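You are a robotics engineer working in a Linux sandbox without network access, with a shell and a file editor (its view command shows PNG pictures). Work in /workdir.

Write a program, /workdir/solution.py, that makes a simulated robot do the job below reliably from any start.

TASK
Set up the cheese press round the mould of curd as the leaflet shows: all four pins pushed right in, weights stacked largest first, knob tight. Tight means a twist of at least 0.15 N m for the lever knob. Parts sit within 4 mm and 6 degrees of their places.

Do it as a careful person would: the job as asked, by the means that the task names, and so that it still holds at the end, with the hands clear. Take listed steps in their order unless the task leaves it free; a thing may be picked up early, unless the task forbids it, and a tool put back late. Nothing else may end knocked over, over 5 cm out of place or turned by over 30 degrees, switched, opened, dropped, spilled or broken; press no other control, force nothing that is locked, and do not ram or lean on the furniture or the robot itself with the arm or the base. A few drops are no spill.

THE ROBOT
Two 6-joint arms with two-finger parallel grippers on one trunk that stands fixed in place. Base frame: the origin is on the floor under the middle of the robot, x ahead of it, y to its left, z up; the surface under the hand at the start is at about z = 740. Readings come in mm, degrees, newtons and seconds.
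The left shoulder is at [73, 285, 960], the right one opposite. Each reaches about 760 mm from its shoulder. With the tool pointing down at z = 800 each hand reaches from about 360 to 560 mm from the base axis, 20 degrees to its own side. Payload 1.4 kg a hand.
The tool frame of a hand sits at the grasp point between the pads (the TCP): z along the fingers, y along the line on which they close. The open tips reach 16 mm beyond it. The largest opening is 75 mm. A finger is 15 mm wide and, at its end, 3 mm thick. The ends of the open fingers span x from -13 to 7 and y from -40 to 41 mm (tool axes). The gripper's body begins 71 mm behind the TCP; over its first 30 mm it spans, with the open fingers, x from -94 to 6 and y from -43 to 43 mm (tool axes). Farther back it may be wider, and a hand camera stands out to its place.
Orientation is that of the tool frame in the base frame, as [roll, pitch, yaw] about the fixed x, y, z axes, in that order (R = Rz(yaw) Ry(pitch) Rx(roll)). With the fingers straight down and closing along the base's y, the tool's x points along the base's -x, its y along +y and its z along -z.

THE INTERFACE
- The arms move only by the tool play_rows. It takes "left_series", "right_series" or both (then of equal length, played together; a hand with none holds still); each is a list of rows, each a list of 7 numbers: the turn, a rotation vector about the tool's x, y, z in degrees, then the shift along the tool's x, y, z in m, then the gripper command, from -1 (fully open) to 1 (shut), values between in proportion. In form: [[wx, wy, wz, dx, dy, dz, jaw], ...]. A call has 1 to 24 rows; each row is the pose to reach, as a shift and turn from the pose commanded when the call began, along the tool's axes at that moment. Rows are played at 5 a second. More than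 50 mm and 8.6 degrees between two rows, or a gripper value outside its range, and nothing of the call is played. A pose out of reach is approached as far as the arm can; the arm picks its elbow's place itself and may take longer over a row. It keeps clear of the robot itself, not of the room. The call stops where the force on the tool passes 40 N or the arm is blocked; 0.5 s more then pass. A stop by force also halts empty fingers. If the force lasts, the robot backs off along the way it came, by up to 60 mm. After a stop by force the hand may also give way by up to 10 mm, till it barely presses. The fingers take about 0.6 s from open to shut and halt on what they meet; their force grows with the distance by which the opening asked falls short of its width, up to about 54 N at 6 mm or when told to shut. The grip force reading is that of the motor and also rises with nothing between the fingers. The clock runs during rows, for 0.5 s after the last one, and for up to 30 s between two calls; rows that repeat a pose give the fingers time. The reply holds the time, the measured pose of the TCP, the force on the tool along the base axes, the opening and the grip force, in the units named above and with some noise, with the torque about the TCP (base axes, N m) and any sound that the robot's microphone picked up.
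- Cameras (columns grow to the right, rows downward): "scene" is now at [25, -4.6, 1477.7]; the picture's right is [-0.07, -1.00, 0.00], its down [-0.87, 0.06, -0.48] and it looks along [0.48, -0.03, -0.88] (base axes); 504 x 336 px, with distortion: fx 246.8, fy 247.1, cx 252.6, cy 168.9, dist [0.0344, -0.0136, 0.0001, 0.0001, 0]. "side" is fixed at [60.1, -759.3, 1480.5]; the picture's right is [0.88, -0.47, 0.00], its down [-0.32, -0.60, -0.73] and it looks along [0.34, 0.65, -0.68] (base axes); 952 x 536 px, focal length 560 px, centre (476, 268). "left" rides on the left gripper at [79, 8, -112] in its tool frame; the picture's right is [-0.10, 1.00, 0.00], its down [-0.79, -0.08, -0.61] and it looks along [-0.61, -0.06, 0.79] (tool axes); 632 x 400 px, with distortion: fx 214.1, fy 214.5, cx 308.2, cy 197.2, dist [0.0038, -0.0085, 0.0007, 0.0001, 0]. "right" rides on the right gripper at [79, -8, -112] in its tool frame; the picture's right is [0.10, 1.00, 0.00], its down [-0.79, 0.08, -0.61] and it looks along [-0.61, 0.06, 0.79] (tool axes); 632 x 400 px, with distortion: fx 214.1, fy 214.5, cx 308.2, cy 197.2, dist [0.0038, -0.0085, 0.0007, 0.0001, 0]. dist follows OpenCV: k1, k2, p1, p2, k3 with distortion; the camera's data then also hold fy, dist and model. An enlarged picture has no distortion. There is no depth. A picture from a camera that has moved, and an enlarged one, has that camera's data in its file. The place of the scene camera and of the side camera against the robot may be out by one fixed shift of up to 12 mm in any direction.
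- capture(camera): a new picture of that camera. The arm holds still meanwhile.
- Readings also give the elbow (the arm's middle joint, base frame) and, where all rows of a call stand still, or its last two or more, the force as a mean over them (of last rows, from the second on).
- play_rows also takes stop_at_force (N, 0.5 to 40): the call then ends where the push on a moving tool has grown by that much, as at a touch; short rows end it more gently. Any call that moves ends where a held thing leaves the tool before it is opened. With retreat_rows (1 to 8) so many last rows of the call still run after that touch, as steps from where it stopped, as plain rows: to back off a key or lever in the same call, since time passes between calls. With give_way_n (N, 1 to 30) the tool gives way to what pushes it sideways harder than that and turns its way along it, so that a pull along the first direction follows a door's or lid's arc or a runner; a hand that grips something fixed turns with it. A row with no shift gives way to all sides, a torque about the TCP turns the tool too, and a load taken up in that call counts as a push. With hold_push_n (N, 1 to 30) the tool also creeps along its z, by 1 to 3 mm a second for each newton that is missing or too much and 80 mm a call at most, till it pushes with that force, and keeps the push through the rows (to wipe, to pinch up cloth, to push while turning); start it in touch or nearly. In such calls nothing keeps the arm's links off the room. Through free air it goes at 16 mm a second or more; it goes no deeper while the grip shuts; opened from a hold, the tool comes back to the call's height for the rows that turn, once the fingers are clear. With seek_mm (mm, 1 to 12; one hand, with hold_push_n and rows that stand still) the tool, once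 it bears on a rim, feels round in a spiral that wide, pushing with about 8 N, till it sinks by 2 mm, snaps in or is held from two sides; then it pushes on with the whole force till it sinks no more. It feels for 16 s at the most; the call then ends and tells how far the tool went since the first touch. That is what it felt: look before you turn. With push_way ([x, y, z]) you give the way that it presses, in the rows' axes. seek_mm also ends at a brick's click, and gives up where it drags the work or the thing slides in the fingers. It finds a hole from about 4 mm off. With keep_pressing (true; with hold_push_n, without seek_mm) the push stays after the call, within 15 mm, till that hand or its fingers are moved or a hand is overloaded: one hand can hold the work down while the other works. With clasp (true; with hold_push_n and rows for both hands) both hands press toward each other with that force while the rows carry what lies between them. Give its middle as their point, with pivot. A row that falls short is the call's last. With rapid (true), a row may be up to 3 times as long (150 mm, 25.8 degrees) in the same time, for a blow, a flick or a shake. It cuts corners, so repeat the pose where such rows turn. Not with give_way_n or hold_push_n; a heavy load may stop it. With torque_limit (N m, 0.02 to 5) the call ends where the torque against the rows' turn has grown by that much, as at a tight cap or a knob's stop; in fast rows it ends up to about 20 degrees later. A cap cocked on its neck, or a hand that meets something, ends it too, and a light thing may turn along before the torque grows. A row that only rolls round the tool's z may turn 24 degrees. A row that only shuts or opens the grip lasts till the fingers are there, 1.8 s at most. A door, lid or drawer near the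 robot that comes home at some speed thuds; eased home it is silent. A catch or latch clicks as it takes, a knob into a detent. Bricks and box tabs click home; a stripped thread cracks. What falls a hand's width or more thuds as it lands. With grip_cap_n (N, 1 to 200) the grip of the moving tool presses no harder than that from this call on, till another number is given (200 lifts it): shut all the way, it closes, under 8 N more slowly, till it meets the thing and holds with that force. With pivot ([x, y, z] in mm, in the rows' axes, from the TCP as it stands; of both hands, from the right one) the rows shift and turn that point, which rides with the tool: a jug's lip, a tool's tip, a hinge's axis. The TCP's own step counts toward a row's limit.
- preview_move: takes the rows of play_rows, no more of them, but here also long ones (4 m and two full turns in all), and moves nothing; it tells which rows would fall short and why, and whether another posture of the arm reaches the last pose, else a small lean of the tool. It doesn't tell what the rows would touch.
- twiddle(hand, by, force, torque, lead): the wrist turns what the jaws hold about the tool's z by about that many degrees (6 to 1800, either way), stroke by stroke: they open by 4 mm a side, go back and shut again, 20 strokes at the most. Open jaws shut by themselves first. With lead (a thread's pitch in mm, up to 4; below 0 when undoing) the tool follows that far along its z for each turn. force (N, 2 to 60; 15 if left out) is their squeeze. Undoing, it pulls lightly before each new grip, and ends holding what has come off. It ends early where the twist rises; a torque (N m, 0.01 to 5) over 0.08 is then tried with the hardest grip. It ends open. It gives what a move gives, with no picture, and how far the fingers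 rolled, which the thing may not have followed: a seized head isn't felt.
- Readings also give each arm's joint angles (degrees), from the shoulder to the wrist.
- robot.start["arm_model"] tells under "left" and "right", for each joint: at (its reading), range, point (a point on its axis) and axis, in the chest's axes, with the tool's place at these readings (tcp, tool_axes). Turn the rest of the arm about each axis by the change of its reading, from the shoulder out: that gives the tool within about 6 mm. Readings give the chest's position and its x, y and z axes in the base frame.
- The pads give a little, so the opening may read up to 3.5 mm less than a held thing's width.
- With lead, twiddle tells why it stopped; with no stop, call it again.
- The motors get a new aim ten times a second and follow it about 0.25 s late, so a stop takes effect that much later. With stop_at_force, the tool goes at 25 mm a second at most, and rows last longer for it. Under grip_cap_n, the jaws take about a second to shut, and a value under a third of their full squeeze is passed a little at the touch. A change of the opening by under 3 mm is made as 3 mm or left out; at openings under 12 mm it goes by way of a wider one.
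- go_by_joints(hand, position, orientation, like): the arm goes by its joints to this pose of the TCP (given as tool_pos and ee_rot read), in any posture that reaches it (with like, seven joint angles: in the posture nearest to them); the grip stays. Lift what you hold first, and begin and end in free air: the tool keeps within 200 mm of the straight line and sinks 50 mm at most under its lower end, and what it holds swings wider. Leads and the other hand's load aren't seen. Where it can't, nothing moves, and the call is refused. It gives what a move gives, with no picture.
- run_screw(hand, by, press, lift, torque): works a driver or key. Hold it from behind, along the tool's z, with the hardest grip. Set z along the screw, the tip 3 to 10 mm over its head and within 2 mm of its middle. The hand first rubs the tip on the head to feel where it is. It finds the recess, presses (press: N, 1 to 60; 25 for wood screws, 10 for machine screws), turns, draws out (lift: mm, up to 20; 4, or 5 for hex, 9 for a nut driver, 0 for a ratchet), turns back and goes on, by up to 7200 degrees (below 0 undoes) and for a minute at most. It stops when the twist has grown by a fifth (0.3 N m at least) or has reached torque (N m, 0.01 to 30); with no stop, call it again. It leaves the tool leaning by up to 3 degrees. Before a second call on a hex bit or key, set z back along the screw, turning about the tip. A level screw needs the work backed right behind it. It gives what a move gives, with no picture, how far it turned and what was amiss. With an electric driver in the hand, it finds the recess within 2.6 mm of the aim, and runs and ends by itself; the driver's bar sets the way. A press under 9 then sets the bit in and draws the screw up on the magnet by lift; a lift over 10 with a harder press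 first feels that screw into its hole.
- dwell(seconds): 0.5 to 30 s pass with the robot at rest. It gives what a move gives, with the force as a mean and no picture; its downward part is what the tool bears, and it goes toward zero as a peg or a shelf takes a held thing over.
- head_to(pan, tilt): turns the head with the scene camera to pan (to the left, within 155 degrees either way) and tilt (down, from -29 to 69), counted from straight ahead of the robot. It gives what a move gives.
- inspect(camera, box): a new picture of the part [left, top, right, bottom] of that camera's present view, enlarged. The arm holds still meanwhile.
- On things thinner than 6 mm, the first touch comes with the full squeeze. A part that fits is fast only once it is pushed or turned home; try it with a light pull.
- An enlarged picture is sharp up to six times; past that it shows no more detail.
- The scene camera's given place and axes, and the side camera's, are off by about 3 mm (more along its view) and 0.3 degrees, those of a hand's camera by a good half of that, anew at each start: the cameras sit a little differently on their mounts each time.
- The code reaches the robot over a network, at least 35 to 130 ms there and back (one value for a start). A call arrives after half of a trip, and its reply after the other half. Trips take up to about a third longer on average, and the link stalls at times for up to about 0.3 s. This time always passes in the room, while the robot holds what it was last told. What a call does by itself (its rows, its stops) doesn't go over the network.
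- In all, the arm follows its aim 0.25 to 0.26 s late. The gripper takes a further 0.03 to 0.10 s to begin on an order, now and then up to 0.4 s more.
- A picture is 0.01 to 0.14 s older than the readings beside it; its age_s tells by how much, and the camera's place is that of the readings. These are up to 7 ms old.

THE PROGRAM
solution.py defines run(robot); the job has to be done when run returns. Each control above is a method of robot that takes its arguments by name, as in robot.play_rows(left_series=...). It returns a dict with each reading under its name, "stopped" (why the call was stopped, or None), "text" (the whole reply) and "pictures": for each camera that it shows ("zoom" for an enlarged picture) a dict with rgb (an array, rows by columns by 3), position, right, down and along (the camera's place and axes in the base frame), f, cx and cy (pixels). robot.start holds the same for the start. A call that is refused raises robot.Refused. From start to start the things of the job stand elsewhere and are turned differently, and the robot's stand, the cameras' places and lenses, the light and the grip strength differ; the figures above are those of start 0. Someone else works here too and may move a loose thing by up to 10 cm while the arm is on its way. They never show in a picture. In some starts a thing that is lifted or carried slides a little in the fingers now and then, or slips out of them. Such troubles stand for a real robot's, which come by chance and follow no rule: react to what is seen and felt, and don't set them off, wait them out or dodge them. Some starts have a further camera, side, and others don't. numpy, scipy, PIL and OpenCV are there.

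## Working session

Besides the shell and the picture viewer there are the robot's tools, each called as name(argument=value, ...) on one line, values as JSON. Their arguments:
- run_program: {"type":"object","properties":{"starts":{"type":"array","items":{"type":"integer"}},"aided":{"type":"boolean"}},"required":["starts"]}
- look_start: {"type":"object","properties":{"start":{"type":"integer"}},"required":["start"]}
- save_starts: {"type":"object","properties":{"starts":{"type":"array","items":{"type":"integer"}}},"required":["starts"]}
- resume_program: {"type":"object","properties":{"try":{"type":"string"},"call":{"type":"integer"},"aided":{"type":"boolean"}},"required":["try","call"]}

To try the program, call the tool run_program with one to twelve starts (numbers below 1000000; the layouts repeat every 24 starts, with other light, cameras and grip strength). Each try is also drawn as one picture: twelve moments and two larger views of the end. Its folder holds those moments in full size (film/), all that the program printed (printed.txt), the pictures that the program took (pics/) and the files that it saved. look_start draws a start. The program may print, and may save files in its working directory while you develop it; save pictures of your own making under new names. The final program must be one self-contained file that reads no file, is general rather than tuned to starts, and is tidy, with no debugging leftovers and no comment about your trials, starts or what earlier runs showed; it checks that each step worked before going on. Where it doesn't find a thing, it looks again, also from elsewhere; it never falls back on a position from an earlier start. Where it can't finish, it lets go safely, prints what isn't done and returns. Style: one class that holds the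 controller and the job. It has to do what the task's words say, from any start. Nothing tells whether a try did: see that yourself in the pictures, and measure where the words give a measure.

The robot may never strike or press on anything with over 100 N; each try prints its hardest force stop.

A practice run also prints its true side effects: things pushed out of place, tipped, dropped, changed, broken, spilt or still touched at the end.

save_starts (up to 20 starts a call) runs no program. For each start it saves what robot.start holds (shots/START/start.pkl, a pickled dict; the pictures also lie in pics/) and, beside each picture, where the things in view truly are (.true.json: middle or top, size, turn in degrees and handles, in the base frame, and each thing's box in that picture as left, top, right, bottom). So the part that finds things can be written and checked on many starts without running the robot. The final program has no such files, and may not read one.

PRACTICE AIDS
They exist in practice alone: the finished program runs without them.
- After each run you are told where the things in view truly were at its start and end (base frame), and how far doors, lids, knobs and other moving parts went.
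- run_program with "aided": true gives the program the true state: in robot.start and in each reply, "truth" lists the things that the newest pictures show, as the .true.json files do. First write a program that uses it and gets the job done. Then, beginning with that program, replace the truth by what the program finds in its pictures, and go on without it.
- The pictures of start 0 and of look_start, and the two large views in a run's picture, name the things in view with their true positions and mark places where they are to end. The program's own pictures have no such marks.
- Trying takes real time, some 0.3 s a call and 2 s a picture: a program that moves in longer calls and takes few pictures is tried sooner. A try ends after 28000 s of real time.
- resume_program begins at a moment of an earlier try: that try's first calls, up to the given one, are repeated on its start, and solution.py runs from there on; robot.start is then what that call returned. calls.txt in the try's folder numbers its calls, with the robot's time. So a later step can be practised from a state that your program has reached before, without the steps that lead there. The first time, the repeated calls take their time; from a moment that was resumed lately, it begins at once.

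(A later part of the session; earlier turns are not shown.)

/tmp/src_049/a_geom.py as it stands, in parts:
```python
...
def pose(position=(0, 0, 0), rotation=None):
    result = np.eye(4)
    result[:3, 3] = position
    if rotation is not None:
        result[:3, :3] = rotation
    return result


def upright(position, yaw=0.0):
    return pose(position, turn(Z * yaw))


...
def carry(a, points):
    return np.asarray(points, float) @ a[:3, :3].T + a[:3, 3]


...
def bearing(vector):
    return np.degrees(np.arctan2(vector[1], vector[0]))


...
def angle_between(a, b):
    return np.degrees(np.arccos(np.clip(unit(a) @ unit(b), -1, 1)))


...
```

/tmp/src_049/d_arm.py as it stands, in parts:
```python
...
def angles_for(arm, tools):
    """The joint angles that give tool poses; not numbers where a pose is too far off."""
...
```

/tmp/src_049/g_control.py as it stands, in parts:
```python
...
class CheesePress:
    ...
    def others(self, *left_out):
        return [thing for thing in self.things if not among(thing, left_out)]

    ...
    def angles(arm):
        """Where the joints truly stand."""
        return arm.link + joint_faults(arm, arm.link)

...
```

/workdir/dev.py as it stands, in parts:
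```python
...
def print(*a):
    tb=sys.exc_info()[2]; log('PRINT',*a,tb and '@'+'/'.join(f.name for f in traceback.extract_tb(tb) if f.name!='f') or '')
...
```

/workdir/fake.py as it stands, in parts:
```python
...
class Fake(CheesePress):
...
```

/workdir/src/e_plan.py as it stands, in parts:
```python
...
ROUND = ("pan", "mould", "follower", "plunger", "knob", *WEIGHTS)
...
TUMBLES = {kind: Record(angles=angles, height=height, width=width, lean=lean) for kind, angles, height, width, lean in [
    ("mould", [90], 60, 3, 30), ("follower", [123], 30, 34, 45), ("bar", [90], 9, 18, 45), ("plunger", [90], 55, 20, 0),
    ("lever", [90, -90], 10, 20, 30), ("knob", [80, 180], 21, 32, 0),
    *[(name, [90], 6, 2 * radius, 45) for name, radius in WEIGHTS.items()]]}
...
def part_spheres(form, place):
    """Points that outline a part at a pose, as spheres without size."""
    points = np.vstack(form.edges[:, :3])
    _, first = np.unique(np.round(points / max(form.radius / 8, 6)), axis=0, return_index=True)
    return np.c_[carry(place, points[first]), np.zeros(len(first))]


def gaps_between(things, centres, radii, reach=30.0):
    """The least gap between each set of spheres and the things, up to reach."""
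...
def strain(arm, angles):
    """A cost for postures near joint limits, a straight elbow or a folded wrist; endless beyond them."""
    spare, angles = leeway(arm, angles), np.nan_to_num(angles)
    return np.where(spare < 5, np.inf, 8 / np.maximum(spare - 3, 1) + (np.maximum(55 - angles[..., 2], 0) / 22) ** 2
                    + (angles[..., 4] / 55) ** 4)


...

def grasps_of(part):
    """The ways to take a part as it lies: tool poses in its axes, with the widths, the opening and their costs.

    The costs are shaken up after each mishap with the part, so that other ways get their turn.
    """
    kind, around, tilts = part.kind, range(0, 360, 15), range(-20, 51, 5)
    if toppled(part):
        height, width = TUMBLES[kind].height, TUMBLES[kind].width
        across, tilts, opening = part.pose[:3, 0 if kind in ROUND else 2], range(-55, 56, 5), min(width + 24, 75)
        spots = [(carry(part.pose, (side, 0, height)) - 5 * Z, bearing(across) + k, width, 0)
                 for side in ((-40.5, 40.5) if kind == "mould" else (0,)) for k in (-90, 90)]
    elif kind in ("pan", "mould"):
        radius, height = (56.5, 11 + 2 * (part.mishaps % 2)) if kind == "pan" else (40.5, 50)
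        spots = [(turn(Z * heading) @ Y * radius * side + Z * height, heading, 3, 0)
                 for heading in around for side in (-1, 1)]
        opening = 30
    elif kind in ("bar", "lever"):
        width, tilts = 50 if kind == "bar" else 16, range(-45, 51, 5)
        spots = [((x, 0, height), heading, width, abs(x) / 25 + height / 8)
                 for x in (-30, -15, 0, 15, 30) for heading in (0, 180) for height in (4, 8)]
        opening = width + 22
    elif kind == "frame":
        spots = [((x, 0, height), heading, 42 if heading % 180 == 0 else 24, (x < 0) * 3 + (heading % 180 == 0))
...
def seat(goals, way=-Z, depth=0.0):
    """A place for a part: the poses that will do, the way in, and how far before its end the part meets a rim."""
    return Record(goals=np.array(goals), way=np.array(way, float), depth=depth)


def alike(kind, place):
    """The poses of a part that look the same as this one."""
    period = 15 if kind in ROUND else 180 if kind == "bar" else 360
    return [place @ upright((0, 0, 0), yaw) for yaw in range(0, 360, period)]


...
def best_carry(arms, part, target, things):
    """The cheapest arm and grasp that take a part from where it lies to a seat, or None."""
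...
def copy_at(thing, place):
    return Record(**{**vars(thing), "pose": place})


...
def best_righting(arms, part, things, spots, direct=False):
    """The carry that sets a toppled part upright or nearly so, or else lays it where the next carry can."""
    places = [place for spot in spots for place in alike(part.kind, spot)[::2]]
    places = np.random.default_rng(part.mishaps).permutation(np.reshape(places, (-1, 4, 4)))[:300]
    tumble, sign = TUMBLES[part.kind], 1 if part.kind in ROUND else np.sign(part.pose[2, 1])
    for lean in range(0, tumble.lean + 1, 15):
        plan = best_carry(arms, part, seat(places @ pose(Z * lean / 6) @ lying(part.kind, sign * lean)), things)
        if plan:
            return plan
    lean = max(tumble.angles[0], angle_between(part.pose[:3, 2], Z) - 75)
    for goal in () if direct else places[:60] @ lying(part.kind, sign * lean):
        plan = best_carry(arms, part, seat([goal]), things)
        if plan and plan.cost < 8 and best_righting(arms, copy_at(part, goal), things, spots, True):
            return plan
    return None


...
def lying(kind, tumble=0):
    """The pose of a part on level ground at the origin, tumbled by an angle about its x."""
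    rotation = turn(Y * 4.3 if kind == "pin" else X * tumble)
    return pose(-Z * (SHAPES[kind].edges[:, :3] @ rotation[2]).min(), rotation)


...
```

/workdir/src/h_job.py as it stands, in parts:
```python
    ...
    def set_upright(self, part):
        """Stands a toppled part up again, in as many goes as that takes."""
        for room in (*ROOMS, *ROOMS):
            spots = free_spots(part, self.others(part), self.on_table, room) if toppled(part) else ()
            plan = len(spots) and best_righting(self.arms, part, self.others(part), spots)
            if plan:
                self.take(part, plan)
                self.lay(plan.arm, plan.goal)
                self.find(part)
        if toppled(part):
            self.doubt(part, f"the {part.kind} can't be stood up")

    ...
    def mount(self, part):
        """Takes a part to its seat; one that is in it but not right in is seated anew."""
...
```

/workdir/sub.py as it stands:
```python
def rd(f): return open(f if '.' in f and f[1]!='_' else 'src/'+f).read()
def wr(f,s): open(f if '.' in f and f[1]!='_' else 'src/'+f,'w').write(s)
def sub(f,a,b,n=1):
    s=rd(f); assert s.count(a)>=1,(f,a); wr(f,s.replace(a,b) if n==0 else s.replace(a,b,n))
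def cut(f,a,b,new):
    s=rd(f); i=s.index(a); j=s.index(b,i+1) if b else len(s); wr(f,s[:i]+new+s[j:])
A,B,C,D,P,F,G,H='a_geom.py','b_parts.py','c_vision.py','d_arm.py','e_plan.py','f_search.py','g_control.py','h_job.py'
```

```bash
cd /workdir; for r in 040 041 042 043 044 045 046 047 048 049; do for d in runs/${r}_start*; do [ -f $d/log.txt ] && grep -q "tighten\|Not done" $d/log.txt && ! grep -q DROP $d/log.txt && echo "$d: $(grep -h 'PRINT Mishap\|Not done' $d/log.txt | sed -E 's/\[[0-9 ]+\] PRINT (Mishap: )?//; s/ @.*//; s/Not done: ([a-z0-9 ]+).*/NOTDONE \1/' | cut -c1-60 | uniq -c | tr -s ' ' | tr '\n' ';')"; done; done | cut -c1-330
```

```text
runs/043_start120:  1 the pin is not right in its place.;
runs/043_start121:  1 the follower is not where it was.; 1 the pin is not right in its place.; 1 the pin slipped out of the fingers.;
runs/043_start122:  1 the left arm was stopped in row 12 (left hand): the arm was ; 2 the pin is not right in its place.;
runs/043_start123:  3 the pin is not right in its place.; 2 the lever is not right in its place.;
runs/043_start124: 
runs/043_start125:  1 the pin is not right in its place.;
runs/043_start126:  1 the left arm was stopped in row 11 (left hand): the arm was ;
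runs/043_start127:  1 the lever is not right in its place.; 1 the pin slipped out of the fingers.; 5 the pin is not where it was.; 3 no hand can take the pin to its place.; 1 NOTDONE fitting the pin3;
runs/043_start128:  1 the bar slipped out of the fingers.; 2 the pin is not right in its place.; 1 the plunger is not right in its place.; 1 the lever did not come between the pads.; 1 no hand can take the lever to its place.; 1 the lever did not come between the pads.; 1 no hand can take the lever to its place.; 1 the lever did
runs/043_start129:  2 the bar does not go in.;
runs/043_start130:  2 the pin is not right in its place.;
runs/043_start131:  1 the mould is not where it was.; 2 the right arm fell short.; 1 the pin is not right in its place.; 10 the right arm fell short.; 1 NOTDONE fitting the pin2;
runs/045_start131:  8 the right arm fell short.; 1 NOTDONE fitting the pin2;
runs/046_start132:  1 the right arm was stopped in row 12 (right hand): the arm wa; 1 the bar slipped out of the fingers.; 1 the pin is not seen in the hand.; 1 the yellow slipped out of the fingers.;
runs/046_start133:  1 the left arm was stopped in row 12 (left hand): the arm was ;
runs/046_start134: 
runs/046_start135:  1 the left arm was stopped in row 11 (left hand): the arm was ;
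runs/046_start136:  1 the follower is not where it was.;
runs/046_start137:  1 the pan did not come between the pads.;
runs/046_start138:  1 the mould slipped out of the fingers.;
runs/046_start139: 
runs/046_start140:  1 the left arm was stopped in row 18 (left hand): the arm was ; 1 the left arm was stopped in row 2 (left hand): the force on ; 1 the pan is not where it was.; 1 the left arm was stopped in row 4 (left hand): the arm was b; 1 the left arm was stopped in row 6 (left hand): the arm was b; 1 the left arm was sto
runs/046_start141:  1 the right arm was stopped in row 9 (right hand): the arm was; 1 the mould slipped out of the fingers.; 1 the red slipped out of the fingers.;
runs/046_start142:  1 the left arm was stopped in row 12 (left hand): the arm was ; 1 the pan slipped out of the fingers.; 1 the bar is not where it was.;
runs/046_start143: 
runs/048_start144:  1 the yellow is not where it was.;
runs/048_start145: 
runs/048_start146:  1 the pan is not where it was.; 3 the follower slipped out of the fingers.; 1 the pin is not where it was.;
runs/048_start147:  1 the black slipped out of the fingers.; 1 the yellow slipped out of the fingers.;
runs/048_start148:  1 the bar is not where it was.; 3 the pin did not come between the pads.; 5 no hand can take the pin to its place.; 1 NOTDONE fitting the pin2;
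runs/048_start149: 
runs/048_start150:  1 the lever did not come between the pads.;
runs/048_start151:  1 the pan is not where it was.;
runs/048_start152: 
runs/048_start153: 
runs/048_start154: 
runs/048_start164:  2 the pan is not where it was.; 1 the red is not where it was.; 1 the knob is not where it was.; 2 the left arm fell short.;
runs/049_start155:  1 the right arm fell short.;
runs/049_start156:  1 the pin is not where it was.;
runs/049_start157: 
runs/049_start158:  1 the yellow is not where it was.;
runs/049_start159:  8 the frame can't be brought within reach.; 1 NOTDONE standing the frame;
runs/049_start160: 
runs/049_start161:  1 the left arm fell short.;
runs/049_start162:  1 the black slipped out of the fingers.;
runs/049_start163:  1 the bar is not where it was.; 1 the mould is not right in its place.;
runs/049_start165: 
runs/049_start166:  2 the lever slipped out of the fingers.; 1 the red is not where it was.;
runs/049_start167: 
```

```bash
cd /workdir; for d in runs/0[234]*_start*; do [ -f $d/log.txt ] && ! grep -q DROP $d/log.txt && grep -A12 "slipped out" $d/log.txt | grep "slipped out\|FOUND" | sed -E 's/\[[0-9 ]+\] (PRINT Mishap: )?//; s/out of the fingers. @persist//; s/TRUE.*//; s/\/drive\/note//' | tr '\n' ' ' | sed "s|^|$d |; s|\$|\n|"; done | cut -c1-330
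```

```text
runs/039_start55 the pin slipped /mount/insert/travel/note 
runs/039_start58 the bar slipped /place_frame/<genexpr>/move_aside/take/back_off/slide/note FOUND bar [335.5 253.1 740. ] [0. 0. 1.]  FOUND black [500.1 -76.2 740. ] [0. 0. 1.]  the yellow slipped /mount/insert/travel/note 
runs/039_start65 the pan slipped /mount/insert/travel/note FOUND pan [488.1 553.7 740. ] [0. 0. 1.]  
runs/043_start121 the pin slipped /mount/take/back_off/slide/note FOUND pin2 [400.4  62.3 746.6] [ 0.1 -0.   1. ]  
runs/043_start127 the pin slipped /mount/insert/travel/note FOUND pin2 [355.6 397.6 746.6] [-0.   0.1  1. ]  
runs/043_start128 the bar slipped /place_frame/<genexpr>/move_aside/lay/travel/note FOUND bar [383.9 355.  755.5] [-0.3 -0.   1. ]  
runs/046_start132 the bar slipped /mount/take/back_off/slide/note FOUND bar [ 334.3 -116.2  740. ] [0. 0. 1.]  the yellow slipped /mount/take/back_off/slide/note FOUND yellow [ 511.7 -333.8  740. ] [0. 0. 1.]  
runs/046_start138 the mould slipped /mount/insert/travel/note FOUND mould [328.1 169.7 740. ] [0. 0. 1.]  
runs/046_start141 the mould slipped /mount/take/back_off/slide/note FOUND mould [325.7 182.4 740. ] [0. 0. 1.]  the red slipped /mount/take/back_off/slide/note FOUND red [ 537.9 -421.2  740. ] [0. 0. 1.]  
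runs/046_start142 the pan slipped /mount/take/back_off/slide/note FOUND pan [664.2 508.4 740. ] [0. 0. 1.]  
runs/048_start146 the follower slipped /mount/take/back_off/slide/note FOUND follower [544.2 288.9 740. ] [0. 0. 1.]  the follower slipped /mount/insert/travel/note FOUND follower [535.6 260.2 740. ] [0. 0. 1.]  the follower slipped /mount/take/back_off/slide/note FOUND follower [536.  256.1 740. ] [0. 0. 1.]  
runs/048_start147 the black slipped /mount/take/back_off/slide/note FOUND black [ 370.6 -631.5  740. ] [0. 0. 1.]  the yellow slipped /mount/take/back_off/slide/note FOUND yellow [ 533.5 -369.   740. ] [0. 0. 1.]  
runs/049_start162 the black slipped /mount/insert/travel/note FOUND black [ 458.3 -499.8  740. ] [0. 0. 1.]  
runs/049_start166 the lever slipped /mount/insert/travel/note FOUND lever [374.  294.8 740. ] [0. 0. 1.]  the lever slipped /mount/take/back_off/slide/note FOUND lever [367.2 294.1 740. ] [0. 0. 1.]  
```

```bash
cd /workdir; export OMP_NUM_THREADS=1; cat > t71.py <<'E'
import fake,sys,time
from fake import *
kind=sys.argv[1]; tum=float(sys.argv[2]); ok=n=0
for f in sys.argv[3:]:
    for seed in range(3):
        j=Fake(f); part=j.parts[kind]; rng=np.random.default_rng(seed+len(f)+int(abs(part.pose[1,3])))
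        for _ in range(50):
            p=upright((*(part.pose[:2,3]+rng.normal(size=2)*30),740),rng.uniform(0,360) if kind in ROUND else bearing(part.pose[:,0])+rng.normal()*15)@lying(kind,tum*(1 if kind in ROUND else rng.choice([-1,1])))
            if gaps_between(j.others(part),part_spheres(part.form,p)[None,:,:3],0.)[0]>2: break
        part.pose=p; t=time.time(); r='ok'
        def find(part,j=j):
            lean=angle_between(part.pose[:3,2],Z); j.out.append('lean%d'%lean)
            x=part.pose[:3,0]; sg=1 if kind in ROUND else np.sign(part.pose[2,1])
            part.pose=upright((*part.pose[:2,3],740),bearing(x))@lying(part.kind,0 if lean<60 else sg*TUMBLES[kind].angles[0])
        j.find=find
        try: j.mount(part)
        except Trouble as e: r='FAIL '+str(e)
        n+=1; ok+=r=='ok'
        print(f.split('/')[1],p[:2,3].round(),round(bearing(p[:,0])),r,' '.join(j.out),'%.0fs'%(time.time()-t),flush=True)
print(kind,tum,ok,'/',n)
E
python t71.py knob 80 runs/049_start1*/S*_knob.pkl > /tmp/o1.txt & python t71.py knob 180 runs/049_start1*/S*_knob.pkl > /tmp/o2.txt; wait; cut -c1-200 /tmp/o1.txt /tmp/o2.txt
```

```text
049_start155 [ 567. -329.] 86 ok knob:R20/1.3 >(270,-330,180) lean80 knob:L50/1.8 >(270,240,180) lean0 knob:R35/1.7 1s
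049_start155 [ 586. -334.] -13 ok knob:R35/7.4 >(270,-330,180) lean0 knob:R30/1.4 0s
049_start155 [ 598. -321.] -80 ok knob:R40/1.2 >(270,-330,180) lean0 knob:R30/1.4 1s
049_start156 [ 370. -477.] 148 ok knob:R-30/3.0 >(570,-570,59) lean0 knob:R40/1.2 1s
049_start156 [ 482. -419.] 100 ok knob:R15/1.0 >(300,-150,29) lean80 knob:R-30/2.9 >(480,-660,59) lean0 knob:R35/1.1 1s
049_start156 [ 416. -433.] -84 ok knob:R35/1.5 >(330,-300,0) lean0 knob:R35/1.4 1s
049_start157 [ 445. -528.] -106 ok knob:R40/1.5 >(300,-600,119) lean0 knob:R30/1.1 1s
049_start157 [ 434. -484.] -146 ok knob:R40/1.5 >(300,-600,119) lean0 knob:R30/1.1 1s
049_start157 [ 475. -509.] 6 ok knob:R40/1.5 >(390,180,119) lean80 knob:L-25/5.8 >(570,600,119) lean0 knob:L50/1.7 2s
049_start158 [ 651. -420.] 100 ok knob:R35/5.4 >(480,-390,180) lean80 knob:R35/1.9 >(390,-420,150) lean0 knob:R30/1.1 1s
049_start158 [ 585. -433.] -84 ok knob:R40/1.4 >(300,-570,119) lean0 knob:R30/1.1 0s
049_start158 [ 634. -415.] 168 FAIL the knob can't be stood up  1s
049_start160 [ 535. -600.] 86 ok knob:R35/1.1 >(360,60,150) lean80 knob:L35/1.9 >(330,330,0) lean0 knob:R50/4.3 2s
049_start160 [ 563. -590.] -7 FAIL the knob can't be stood up  3s
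049_start160 [ 544. -577.] 23 ok knob:R35/1.1 >(360,60,150) lean80 knob:L35/1.9 >(330,330,0) lean0 knob:R50/4.3 2s
049_start161 [ 518. -177.] -1 ok knob:R35/1.7 >(300,-270,180) lean0 knob:L45/1.4 1s
049_start161 [ 512. -221.] -42 ok knob:R35/1.4 >(300,-270,180) lean0 knob:L45/1.4 1s
049_start161 [ 489. -220.] 75 ok knob:R10/1.5 >(450,-420,180) lean80 knob:R35/1.7 >(330,-360,180) lean0 knob:R50/4.4 1s
049_start162 [ 642. -499.] 51 ok knob:R50/5.1 >(450,210,180) lean80 knob:L35/1.8 >(330,240,180) lean0 knob:R40/1.3 2s
049_start162 [ 643. -491.] 174 FAIL the knob can't be stood up  1s
049_start162 [ 634. -503.] -5 FAIL the knob can't be stood up  2s
049_start163 [ 431. -463.] -55 ok knob:R40/1.7 >(360,-300,180) lean0 knob:R30/1.2 1s
049_start163 [ 443. -540.] -107 ok knob:R40/1.4 >(360,-300,180) lean0 knob:R30/1.2 1s
049_start163 [ 443. -512.] 14 ok knob:R15/1.2 >(300,-600,-59) lean80 knob:R35/2.1 >(300,-360,0) lean0 knob:R30/1.3 2s
049_start165 [ 614. -428.] -145 ok knob:R40/1.7 >(330,-240,180) lean0 knob:R30/1.3 0s
049_start165 [ 666. -511.] -23 FAIL the knob can't be stood up  2s
049_start165 [ 624. -442.] -135 ok knob:R40/2.1 >(330,-240,180) lean0 knob:R30/1.3 1s
049_start166 [ 414. -221.] -14 ok knob:R35/1.6 >(300,-270,180) lean0 knob:L45/1.4 1s
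049_start166 [ 395. -322.] 99 ok knob:R15/1.0 >(360,-300,0) lean80 knob:R-30/2.9 >(600,-360,90) lean0 knob:R30/2.0 >(450,-120,119) knob:L35/1.1 2s
049_start166 [ 455. -256.] 108 ok knob:R15/1.0 >(360,-300,0) lean80 knob:R-30/2.9 >(600,-360,90) lean0 knob:R30/2.0 >(450,-120,119) knob:L35/1.1 2s
049_start167 [ 398. -296.] -126 ok knob:R35/1.5 >(240,-360,180) lean0 knob:R10/2.4 >(330,-210,135) knob:L35/1.2 1s
049_start167 [ 457. -301.] -47 ok knob:R35/1.4 >(240,-360,180) lean0 knob:R10/2.4 >(330,-210,135) knob:L35/1.2 1s
049_start167 [ 424. -310.] -149 ok knob:R35/1.5 >(240,-360,180) lean0 knob:R10/2.4 >(330,-210,135) knob:L35/1.2 1s
knob 80.0 28 / 33
049_start155 [ 567. -329.] 86 FAIL the knob can't be stood up  4s
049_start155 [ 586. -334.] -13 FAIL the knob can't be stood up  16s
049_start155 [ 598. -321.] -80 FAIL the knob can't be stood up  14s
049_start156 [ 370. -477.] 148 FAIL the knob can't be stood up  19s
049_start156 [ 482. -419.] 100 FAIL the knob can't be stood up  3s
049_start156 [ 416. -433.] -84 FAIL the knob can't be stood up  14s
049_start157 [ 445. -528.] -106 FAIL the knob can't be stood up  9s
049_start157 [ 434. -484.] -146 FAIL the knob can't be stood up  7s
049_start157 [ 475. -509.] 6 FAIL the knob can't be stood up  3s
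049_start158 [ 651. -420.] 100 FAIL the knob can't be stood up  2s
049_start158 [ 585. -433.] -84 FAIL the knob can't be stood up  11s
049_start158 [ 634. -415.] 168 FAIL the knob can't be stood up  2s
049_start160 [ 535. -600.] 86 FAIL the knob can't be stood up  3s
049_start160 [ 563. -590.] -7 FAIL the knob can't be stood up  3s
049_start160 [ 544. -577.] 23 FAIL the knob can't be stood up  3s
049_start161 [ 518. -177.] -1 FAIL the knob can't be stood up  19s
049_start161 [ 512. -221.] -42 FAIL the knob can't be stood up  14s
049_start161 [ 489. -220.] 75 FAIL the knob can't be stood up  4s
049_start162 [ 642. -499.] 51 FAIL the knob can't be stood up  4s
049_start162 [ 643. -491.] 174 FAIL the knob can't be stood up  2s
049_start162 [ 634. -503.] -5 FAIL the knob can't be stood up  2s
049_start163 [ 431. -463.] -55 FAIL the knob can't be stood up  20s
049_start163 [ 443. -540.] -107 FAIL the knob can't be stood up  12s
049_start163 [ 443. -512.] 14 FAIL the knob can't be stood up  4s
049_start165 [ 614. -428.] -145 FAIL the knob can't be stood up  2s
049_start165 [ 666. -511.] -23 FAIL the knob can't be stood up  2s
049_start165 [ 624. -442.] -135 FAIL the knob can't be stood up  2s
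049_start166 [ 414. -221.] -14 FAIL the knob can't be stood up  25s
049_start166 [ 395. -322.] 99 FAIL the knob can't be stood up  3s
049_start166 [ 455. -256.] 108 FAIL the knob can't be stood up  2s
049_start167 [ 398. -296.] -126 FAIL the knob can't be stood up  17s
049_start167 [ 457. -301.] -47 FAIL the knob can't be stood up  15s
049_start167 [ 424. -310.] -149 FAIL the knob can't be stood up  26s
knob 180.0 0 / 33
```

```bash
cd /workdir; export OMP_NUM_THREADS=1; cat > e.py <<'E'
from sub import *
sub(P,'''                 for side in ((-40.5, 40.5) if kind == "mould" else (0,)) for k in (-90, 90)]
''','''                 for side in ((-40.5, 40.5) if kind == "mould" else (0,)) for k in (-90, 90)]
        if kind == "knob":  # on its head it can be taken from all round, and on its side also by its ends
            height, around = (height, range(0, 360, 60)) if upturned(part) else (14.5, (0, 180))
            spots += [(carry(part.pose, height * Z) - 5 * Z, bearing(across) + k, 30, 0.5) for k in around]
''')
sub(P,'''def grasps_of(part):''','''def upturned(part):
    return part.pose[2, 2] < -0.9


def grasps_of(part):''')
sub(P,'''        plan = best_carry(arms, part, seat([goal]), things)
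        if plan and plan.cost < 8 and best_righting(arms, copy_at(part, goal), things, spots, True):
''','''        plan = best_carry(arms, part, seat(alike(part.kind, goal)[::2]), things)
        if plan and plan.cost < 8 and (upturned(part) or best_righting(arms, copy_at(part, goal), things, spots, True)):
''')
sub('t71.py',"""            x=part.pose[:3,0]; sg""","""            x=part.pose[:3,0] if kind not in ROUND or lean<1 else np.cross(Z,part.pose[:3,2]); sg""")
E
python e.py; python t71.py knob 80 runs/049_start1*/S*_knob.pkl > /tmp/o1.txt & python t71.py knob 180 runs/049_start1*/S*_knob.pkl > /tmp/o2.txt; wait; grep "FAIL\|^knob" /tmp/o1.txt | cut -c1-200;  cut -c1-200 /tmp/o2.txt
```

```text
knob 80.0 33 / 33
049_start155 [ 567. -329.] 86 ok knob:R35/1.3 >(270,-330,0) lean104 knob:L50/1.8 >(270,240,180) lean0 knob:R35/1.7 2s
049_start155 [ 586. -334.] -13 ok knob:R35/1.8 >(270,-330,-89) lean104 knob:L50/1.8 >(270,240,180) lean0 knob:R35/1.7 1s
049_start155 [ 598. -321.] -80 ok knob:R35/1.3 >(270,-330,180) lean104 knob:L50/1.8 >(270,240,180) lean0 knob:R35/1.7 1s
049_start156 [ 370. -477.] 148 ok knob:R35/2.1 >(300,-150,-141) lean104 knob:R-30/2.9 >(480,-660,59) lean0 knob:R35/1.1 1s
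049_start156 [ 482. -419.] 100 ok knob:R35/1.4 >(300,-150,-150) lean104 knob:R-30/2.9 >(480,-660,59) lean0 knob:R35/1.1 1s
049_start156 [ 416. -433.] -84 ok knob:R35/1.5 >(300,-150,29) lean104 knob:R-30/2.9 >(480,-660,59) lean0 knob:R35/1.1 2s
049_start157 [ 445. -528.] -106 ok knob:R-25/3.4 >(570,-630,150) lean104 knob:R45/1.8 >(420,-300,29) lean80 knob:R-25/3.9 >(600,-510,59) lean0 knob:R40/1.2 2s
049_start157 [ 434. -484.] -146 ok knob:R-25/4.0 >(570,-630,68) lean104 knob:R45/1.8 >(420,-300,29) lean80 knob:R-25/3.9 >(600,-510,59) lean0 knob:R40/1.2 2s
049_start157 [ 475. -509.] 6 ok knob:R-25/3.6 >(570,-630,-111) lean104 knob:R45/1.8 >(420,-300,29) lean80 knob:R-25/3.9 >(600,-510,59) lean0 knob:R40/1.2 2s
049_start158 [ 651. -420.] 100 ok knob:R45/1.9 >(480,-390,0) lean104 knob:R35/1.9 >(390,-420,150) lean0 knob:R30/1.1 1s
049_start158 [ 585. -433.] -84 ok knob:R45/1.9 >(480,-390,180) lean104 knob:R35/1.9 >(390,-420,150) lean0 knob:R30/1.1 1s
049_start158 [ 634. -415.] 168 ok knob:R45/2.4 >(480,-390,90) lean104 knob:R35/1.9 >(390,-420,150) lean0 knob:R30/1.1 1s
049_start160 [ 535. -600.] 86 ok knob:R-25/4.9 >(360,60,60) lean104 knob:L35/1.9 >(330,330,0) lean0 knob:R50/4.3 1s
049_start160 [ 563. -590.] -7 ok knob:R40/2.2 >(330,-30,150) lean104 knob:L20/1.5 >(540,180,-149) lean80 knob:L40/1.5 >(330,330,180) lean0 knob:R50/4.3 2s
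049_start160 [ 544. -577.] 23 ok knob:R-25/4.9 >(360,60,-21) lean104 knob:L35/1.9 >(330,330,0) lean0 knob:R50/4.3 1s
049_start161 [ 518. -177.] -1 ok knob:R50/6.5 >(480,-240,-21) lean104 knob:R35/1.5 >(330,-360,180) lean0 knob:R50/4.4 1s
049_start161 [ 512. -221.] -42 ok knob:R50/5.9 >(480,-240,-30) lean104 knob:R35/1.5 >(330,-360,180) lean0 knob:R50/4.4 1s
049_start161 [ 489. -220.] 75 ok knob:R50/6.3 >(480,-240,141) lean104 knob:R35/1.5 >(330,-360,180) lean0 knob:R50/4.4 1s
049_start162 [ 642. -499.] 51 ok knob:R45/2.0 >(330,-120,-120) lean104 knob:L20/1.3 >(390,240,180) lean80 knob:L35/2.0 >(330,240,180) lean0 knob:R40/1.3 2s
049_start162 [ 643. -491.] 174 ok knob:R40/2.4 >(330,-120,-29) lean104 knob:L20/1.3 >(390,240,180) lean80 knob:L35/2.0 >(330,240,180) lean0 knob:R40/1.3 2s
049_start162 [ 634. -503.] -5 ok knob:R40/2.4 >(330,-120,150) lean104 knob:L20/1.3 >(390,240,180) lean80 knob:L35/2.0 >(330,240,180) lean0 knob:R40/1.3 2s
049_start163 [ 431. -463.] -55 ok knob:R50/5.9 >(300,-660,-90) lean104 knob:R35/1.6 >(300,-360,0) lean0 knob:R30/1.3 1s
049_start163 [ 443. -540.] -107 ok knob:R50/5.3 >(300,-660,-90) lean104 knob:R35/1.6 >(300,-360,0) lean0 knob:R30/1.3 1s
049_start163 [ 443. -512.] 14 ok knob:R50/6.1 >(300,-660,0) lean104 knob:R35/1.6 >(300,-360,0) lean0 knob:R30/1.3 1s
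049_start165 [ 614. -428.] -145 ok knob:R50/6.3 >(390,-510,-180) lean104 knob:R40/1.6 >(420,-420,150) lean0 knob:R30/1.1 1s
049_start165 [ 666. -511.] -23 ok knob:R50/5.9 >(390,-510,0) lean104 knob:R40/1.6 >(420,-420,150) lean0 knob:R30/1.1 1s
049_start165 [ 624. -442.] -135 ok knob:R-35/6.7 >(600,-240,0) lean104 knob:R35/1.1 >(360,150,180) lean80 knob:L35/1.6 >(300,240,180) lean0 knob:R40/1.2 3s
049_start166 [ 414. -221.] -14 ok knob:R35/1.7 >(360,-300,0) lean104 knob:R-30/2.9 >(600,-360,90) lean0 knob:R30/2.0 >(450,-120,119) knob:L35/1.1 1s
049_start166 [ 395. -322.] 99 ok knob:R35/1.7 >(360,-300,-180) lean104 knob:R-30/2.9 >(600,-360,90) lean0 knob:R30/2.0 >(450,-120,119) knob:L35/1.1 1s
049_start166 [ 455. -256.] 108 ok knob:R35/1.6 >(360,-300,-180) lean104 knob:R-30/2.9 >(600,-360,90) lean0 knob:R30/2.0 >(450,-120,119) knob:L35/1.1 1s
049_start167 [ 398. -296.] -126 ok knob:R35/1.8 >(450,-420,0) lean104 knob:R-25/4.3 >(570,-30,119) lean0 knob:L45/1.5 1s
049_start167 [ 457. -301.] -47 ok knob:R35/1.7 >(450,-420,0) lean104 knob:R-25/4.3 >(570,-30,119) lean0 knob:L45/1.5 1s
049_start167 [ 424. -310.] -149 ok knob:R35/1.8 >(450,-420,0) lean104 knob:R-25/4.3 >(570,-30,119) lean0 knob:L45/1.5 1s
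knob 180.0 33 / 33
```

```bash
cd /workdir; export OMP_NUM_THREADS=1; (python t71.py lever 90 runs/049_start1*/S*_lever.pkl; python t71.py bar 90 runs/049_start1*/S*_bar.pkl; python t71.py mould 90 runs/049_start1*/S*_mould.pkl) > /tmp/o1.txt & (python t71.py plunger 90 runs/049_start1*/S*_plunger.pkl; python t71.py follower 123 runs/049_start1*/S*_follower.pkl; python t71.py red 90 runs/049_start1*/S*_red.pkl) > /tmp/o2.txt; wait; grep -h "FAIL\|^[a-z]" /tmp/o1.txt /tmp/o2.txt | cut -c1-200
```

```text
049_start155 [236. 297.] -81 FAIL no hand can take the lever to its place leve:L-10/2.7 >(570,660,119) lean30 2s
049_start155 [277. 282.] -109 FAIL no hand can take the lever to its place leve:L20/1.3 >(540,630,-90) lean30 3s
049_start155 [196. 307.] -96 FAIL the lever can't be stood up  4s
049_start156 [ 187. -150.] -88 FAIL the lever can't be stood up  4s
049_start157 [330. 311.] 108 FAIL no hand can take the lever to its place leve:L20/1.2 >(600,540,150) lean30 2s
049_start157 [271. 299.] 66 FAIL no hand can take the lever to its place leve:L10/1.5 >(600,450,-59) lean30 2s
049_start161 [315. 283.] -103 FAIL no hand can take the lever to its place leve:L15/1.3 >(600,600,-90) lean30 2s
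049_start162 [316. -32.] -95 FAIL no hand can take the lever to its place leve:R20/1.1 >(600,-600,-149) lean30 2s
049_start163 [ 323. -141.] -100 FAIL the lever can't be stood up  5s
049_start163 [272. -81.] -75 FAIL no hand can take the lever to its place leve:L20/1.2 >(600,390,90) lean30 3s
049_start165 [294. -53.] -99 FAIL no hand can take the lever to its place leve:R20/1.1 >(570,-630,-149) lean30 3s
049_start166 [271. 267.] -79 FAIL no hand can take the lever to its place leve:L15/1.5 >(510,660,119) lean30 3s
049_start166 [310. 293.] -121 FAIL no hand can take the lever to its place leve:L20/1.2 >(600,630,-90) lean30 3s
049_start166 [337. 230.] -91 FAIL no hand can take the lever to its place leve:L30/2.2 >(600,600,-29) lean30 2s
049_start167 [272. 283.] -116 FAIL no hand can take the lever to its place leve:L20/1.3 >(570,630,-90) lean30 3s
049_start167 [190. 308.] -104 FAIL the lever can't be stood up  3s
049_start167 [237. 307.] -87 FAIL no hand can take the lever to its place leve:L-5/3.0 >(510,660,119) lean30 2s
lever 90.0 16 / 33
049_start155 [327. 190.] -96 FAIL no hand can take the bar to its place bar:L15/1.1 >(600,600,-29) lean30 3s
049_start160 [ 365. -625.] 146 FAIL no hand can take the bar to its place bar:R20/1.1 >(600,-690,59) lean30 2s
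049_start161 [385. 652.] 20 FAIL no hand can take the bar to its place bar:L15/1.1 >(570,660,-29) lean30 2s
049_start161 [363. 666.] 22 FAIL no hand can take the bar to its place bar:L15/1.1 >(570,660,-29) lean30 2s
049_start162 [462. 117.] -118 FAIL no hand can take the bar to its place bar:L15/1.2 >(600,450,-90) lean30 2s
049_start163 [ 427. -583.] -5 FAIL no hand can take the bar to its place bar:R25/1.0 >(570,-690,-90) lean30 2s
049_start163 [ 451. -590.] -35 FAIL no hand can take the bar to its place bar:R25/1.0 >(570,-690,-90) lean30 2s
049_start163 [ 425. -550.] 19 FAIL no hand can take the bar to its place bar:R20/1.1 >(570,-660,-90) lean30 2s
049_start165 [ 382. -584.] 83 FAIL no hand can take the bar to its place bar:R20/1.1 >(480,-630,59) lean30 2s
049_start167 [ 440. -218.] 166 FAIL no hand can take the bar to its place bar:R20/1.0 >(600,-210,-90) lean30 3s
049_start167 [ 413. -267.] 155 FAIL the bar can't be stood up  5s
bar 90.0 22 / 33
049_start155 [321. 367.] -41 FAIL the mould can't be stood up  4s
049_start156 [284. 191.] -31 FAIL the mould can't be stood up  5s
049_start156 [270. 287.] 56 FAIL the mould can't be stood up  4s
049_start157 [375. 231.] 107 FAIL the mould can't be stood up  4s
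049_start157 [405. 249.] -130 FAIL the mould can't be stood up  4s
049_start158 [427. 336.] 115 FAIL the mould can't be stood up  4s
049_start158 [457. 374.] 42 FAIL the mould can't be stood up  4s
049_start160 [412. 115.] -148 FAIL the mould can't be stood up  5s
049_start161 [398. 409.] 132 FAIL the mould can't be stood up  4s
049_start161 [328. 392.] 99 FAIL the mould can't be stood up  3s
049_start161 [360. 358.] 107 FAIL the mould can't be stood up  4s
049_start162 [372. 189.] -139 FAIL the mould can't be stood up  4s
049_start163 [464. 190.] 17 FAIL the mould can't be stood up  5s
049_start163 [424. 176.] 28 FAIL the mould can't be stood up  5s
049_start163 [416. 243.] 127 FAIL the mould can't be stood up  4s
049_start165 [334. 245.] 127 FAIL the mould can't be stood up  4s
049_start165 [295. 165.] -97 FAIL the mould can't be stood up  5s
049_start165 [363. 157.] -72 FAIL the mould can't be stood up  5s
049_start166 [446. 445.] -39 FAIL the mould can't be stood up  4s
049_start166 [429. 488.] 84 FAIL the mould can't be stood up  3s
049_start167 [250. 506.] 99 FAIL the mould can't be stood up  3s
049_start167 [298. 498.] 161 FAIL the mould can't be stood up  4s
mould 90.0 11 / 33
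049_start157 [650. 261.] 16 FAIL the plunger can't be stood up  2s
049_start163 [281. 124.] 35 FAIL the plunger can't be stood up  3s
plunger 90.0 31 / 33
049_start156 [532. 325.] 95 FAIL the follower can't be stood up  2s
049_start161 [409. 591.] 116 FAIL the follower can't be stood up  2s
049_start162 [552. 227.] 105 FAIL the follower can't be stood up  2s
049_start166 [395. 677.] 100 FAIL the follower can't be stood up  2s
follower 123.0 29 / 33
049_start155 [ 689. -177.] -1 FAIL the red can't be stood up  2s
049_start157 [ 595. -362.] 164 FAIL the red can't be stood up  2s
049_start158 [ 653. -289.] -1 FAIL the red can't be stood up  2s
049_start160 [ 603. -432.] 0 FAIL the red can't be stood up  2s
049_start162 [ 661. -415.] -9 FAIL the red can't be stood up  1s
049_start165 [ 580. -457.] 164 FAIL the red can't be stood up  2s
049_start166 [676. -98.] -178 FAIL the red can't be stood up  2s
049_start167 [643.   6.] 62 FAIL the red can't be stood up  2s
red 90.0 25 / 33
```

```bash
cd /workdir; export OMP_NUM_THREADS=1; cat > e.py <<'E'
from sub import *
sub(P,'''    places = np.random.default_rng(part.mishaps).permutation(np.reshape(places, (-1, 4, 4)))[:300]
''','''    places = np.random.default_rng(part.mishaps).permutation(np.reshape(places, (-1, 4, 4)))[:600]
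    tools = places[:, None] @ grasps_of(copy_at(part, pose())).tools[::3]
    places = places[np.min([strain(arm, angles_for(arm, tools)).min(1) for arm in arms], 0) < 0.6][:300]
    if not len(places):
        return None
''')
sub(H,"plan = len(spots) and best_righting(","plan = len(spots) and best_righting(")
E
python e.py; python t71.py lever 90 runs/049_start1*/S*_lever.pkl > /tmp/o1.txt & (python t71.py bar 90 runs/049_start1*/S*_bar.pkl; ) > /tmp/o2.txt; wait; grep -h "FAIL\|^[a-z]" /tmp/o1.txt /tmp/o2.txt | cut -c1-200
```

```text
049_start155 [196. 307.] -96 FAIL the lever can't be stood up  6s
049_start156 [ 187. -150.] -88 FAIL the lever can't be stood up  5s
049_start163 [ 323. -141.] -100 FAIL the lever can't be stood up  5s
049_start167 [190. 308.] -104 FAIL the lever can't be stood up  5s
lever 90.0 29 / 33
049_start167 [ 413. -267.] 155 FAIL the bar can't be stood up  5s
bar 90.0 32 / 33
```

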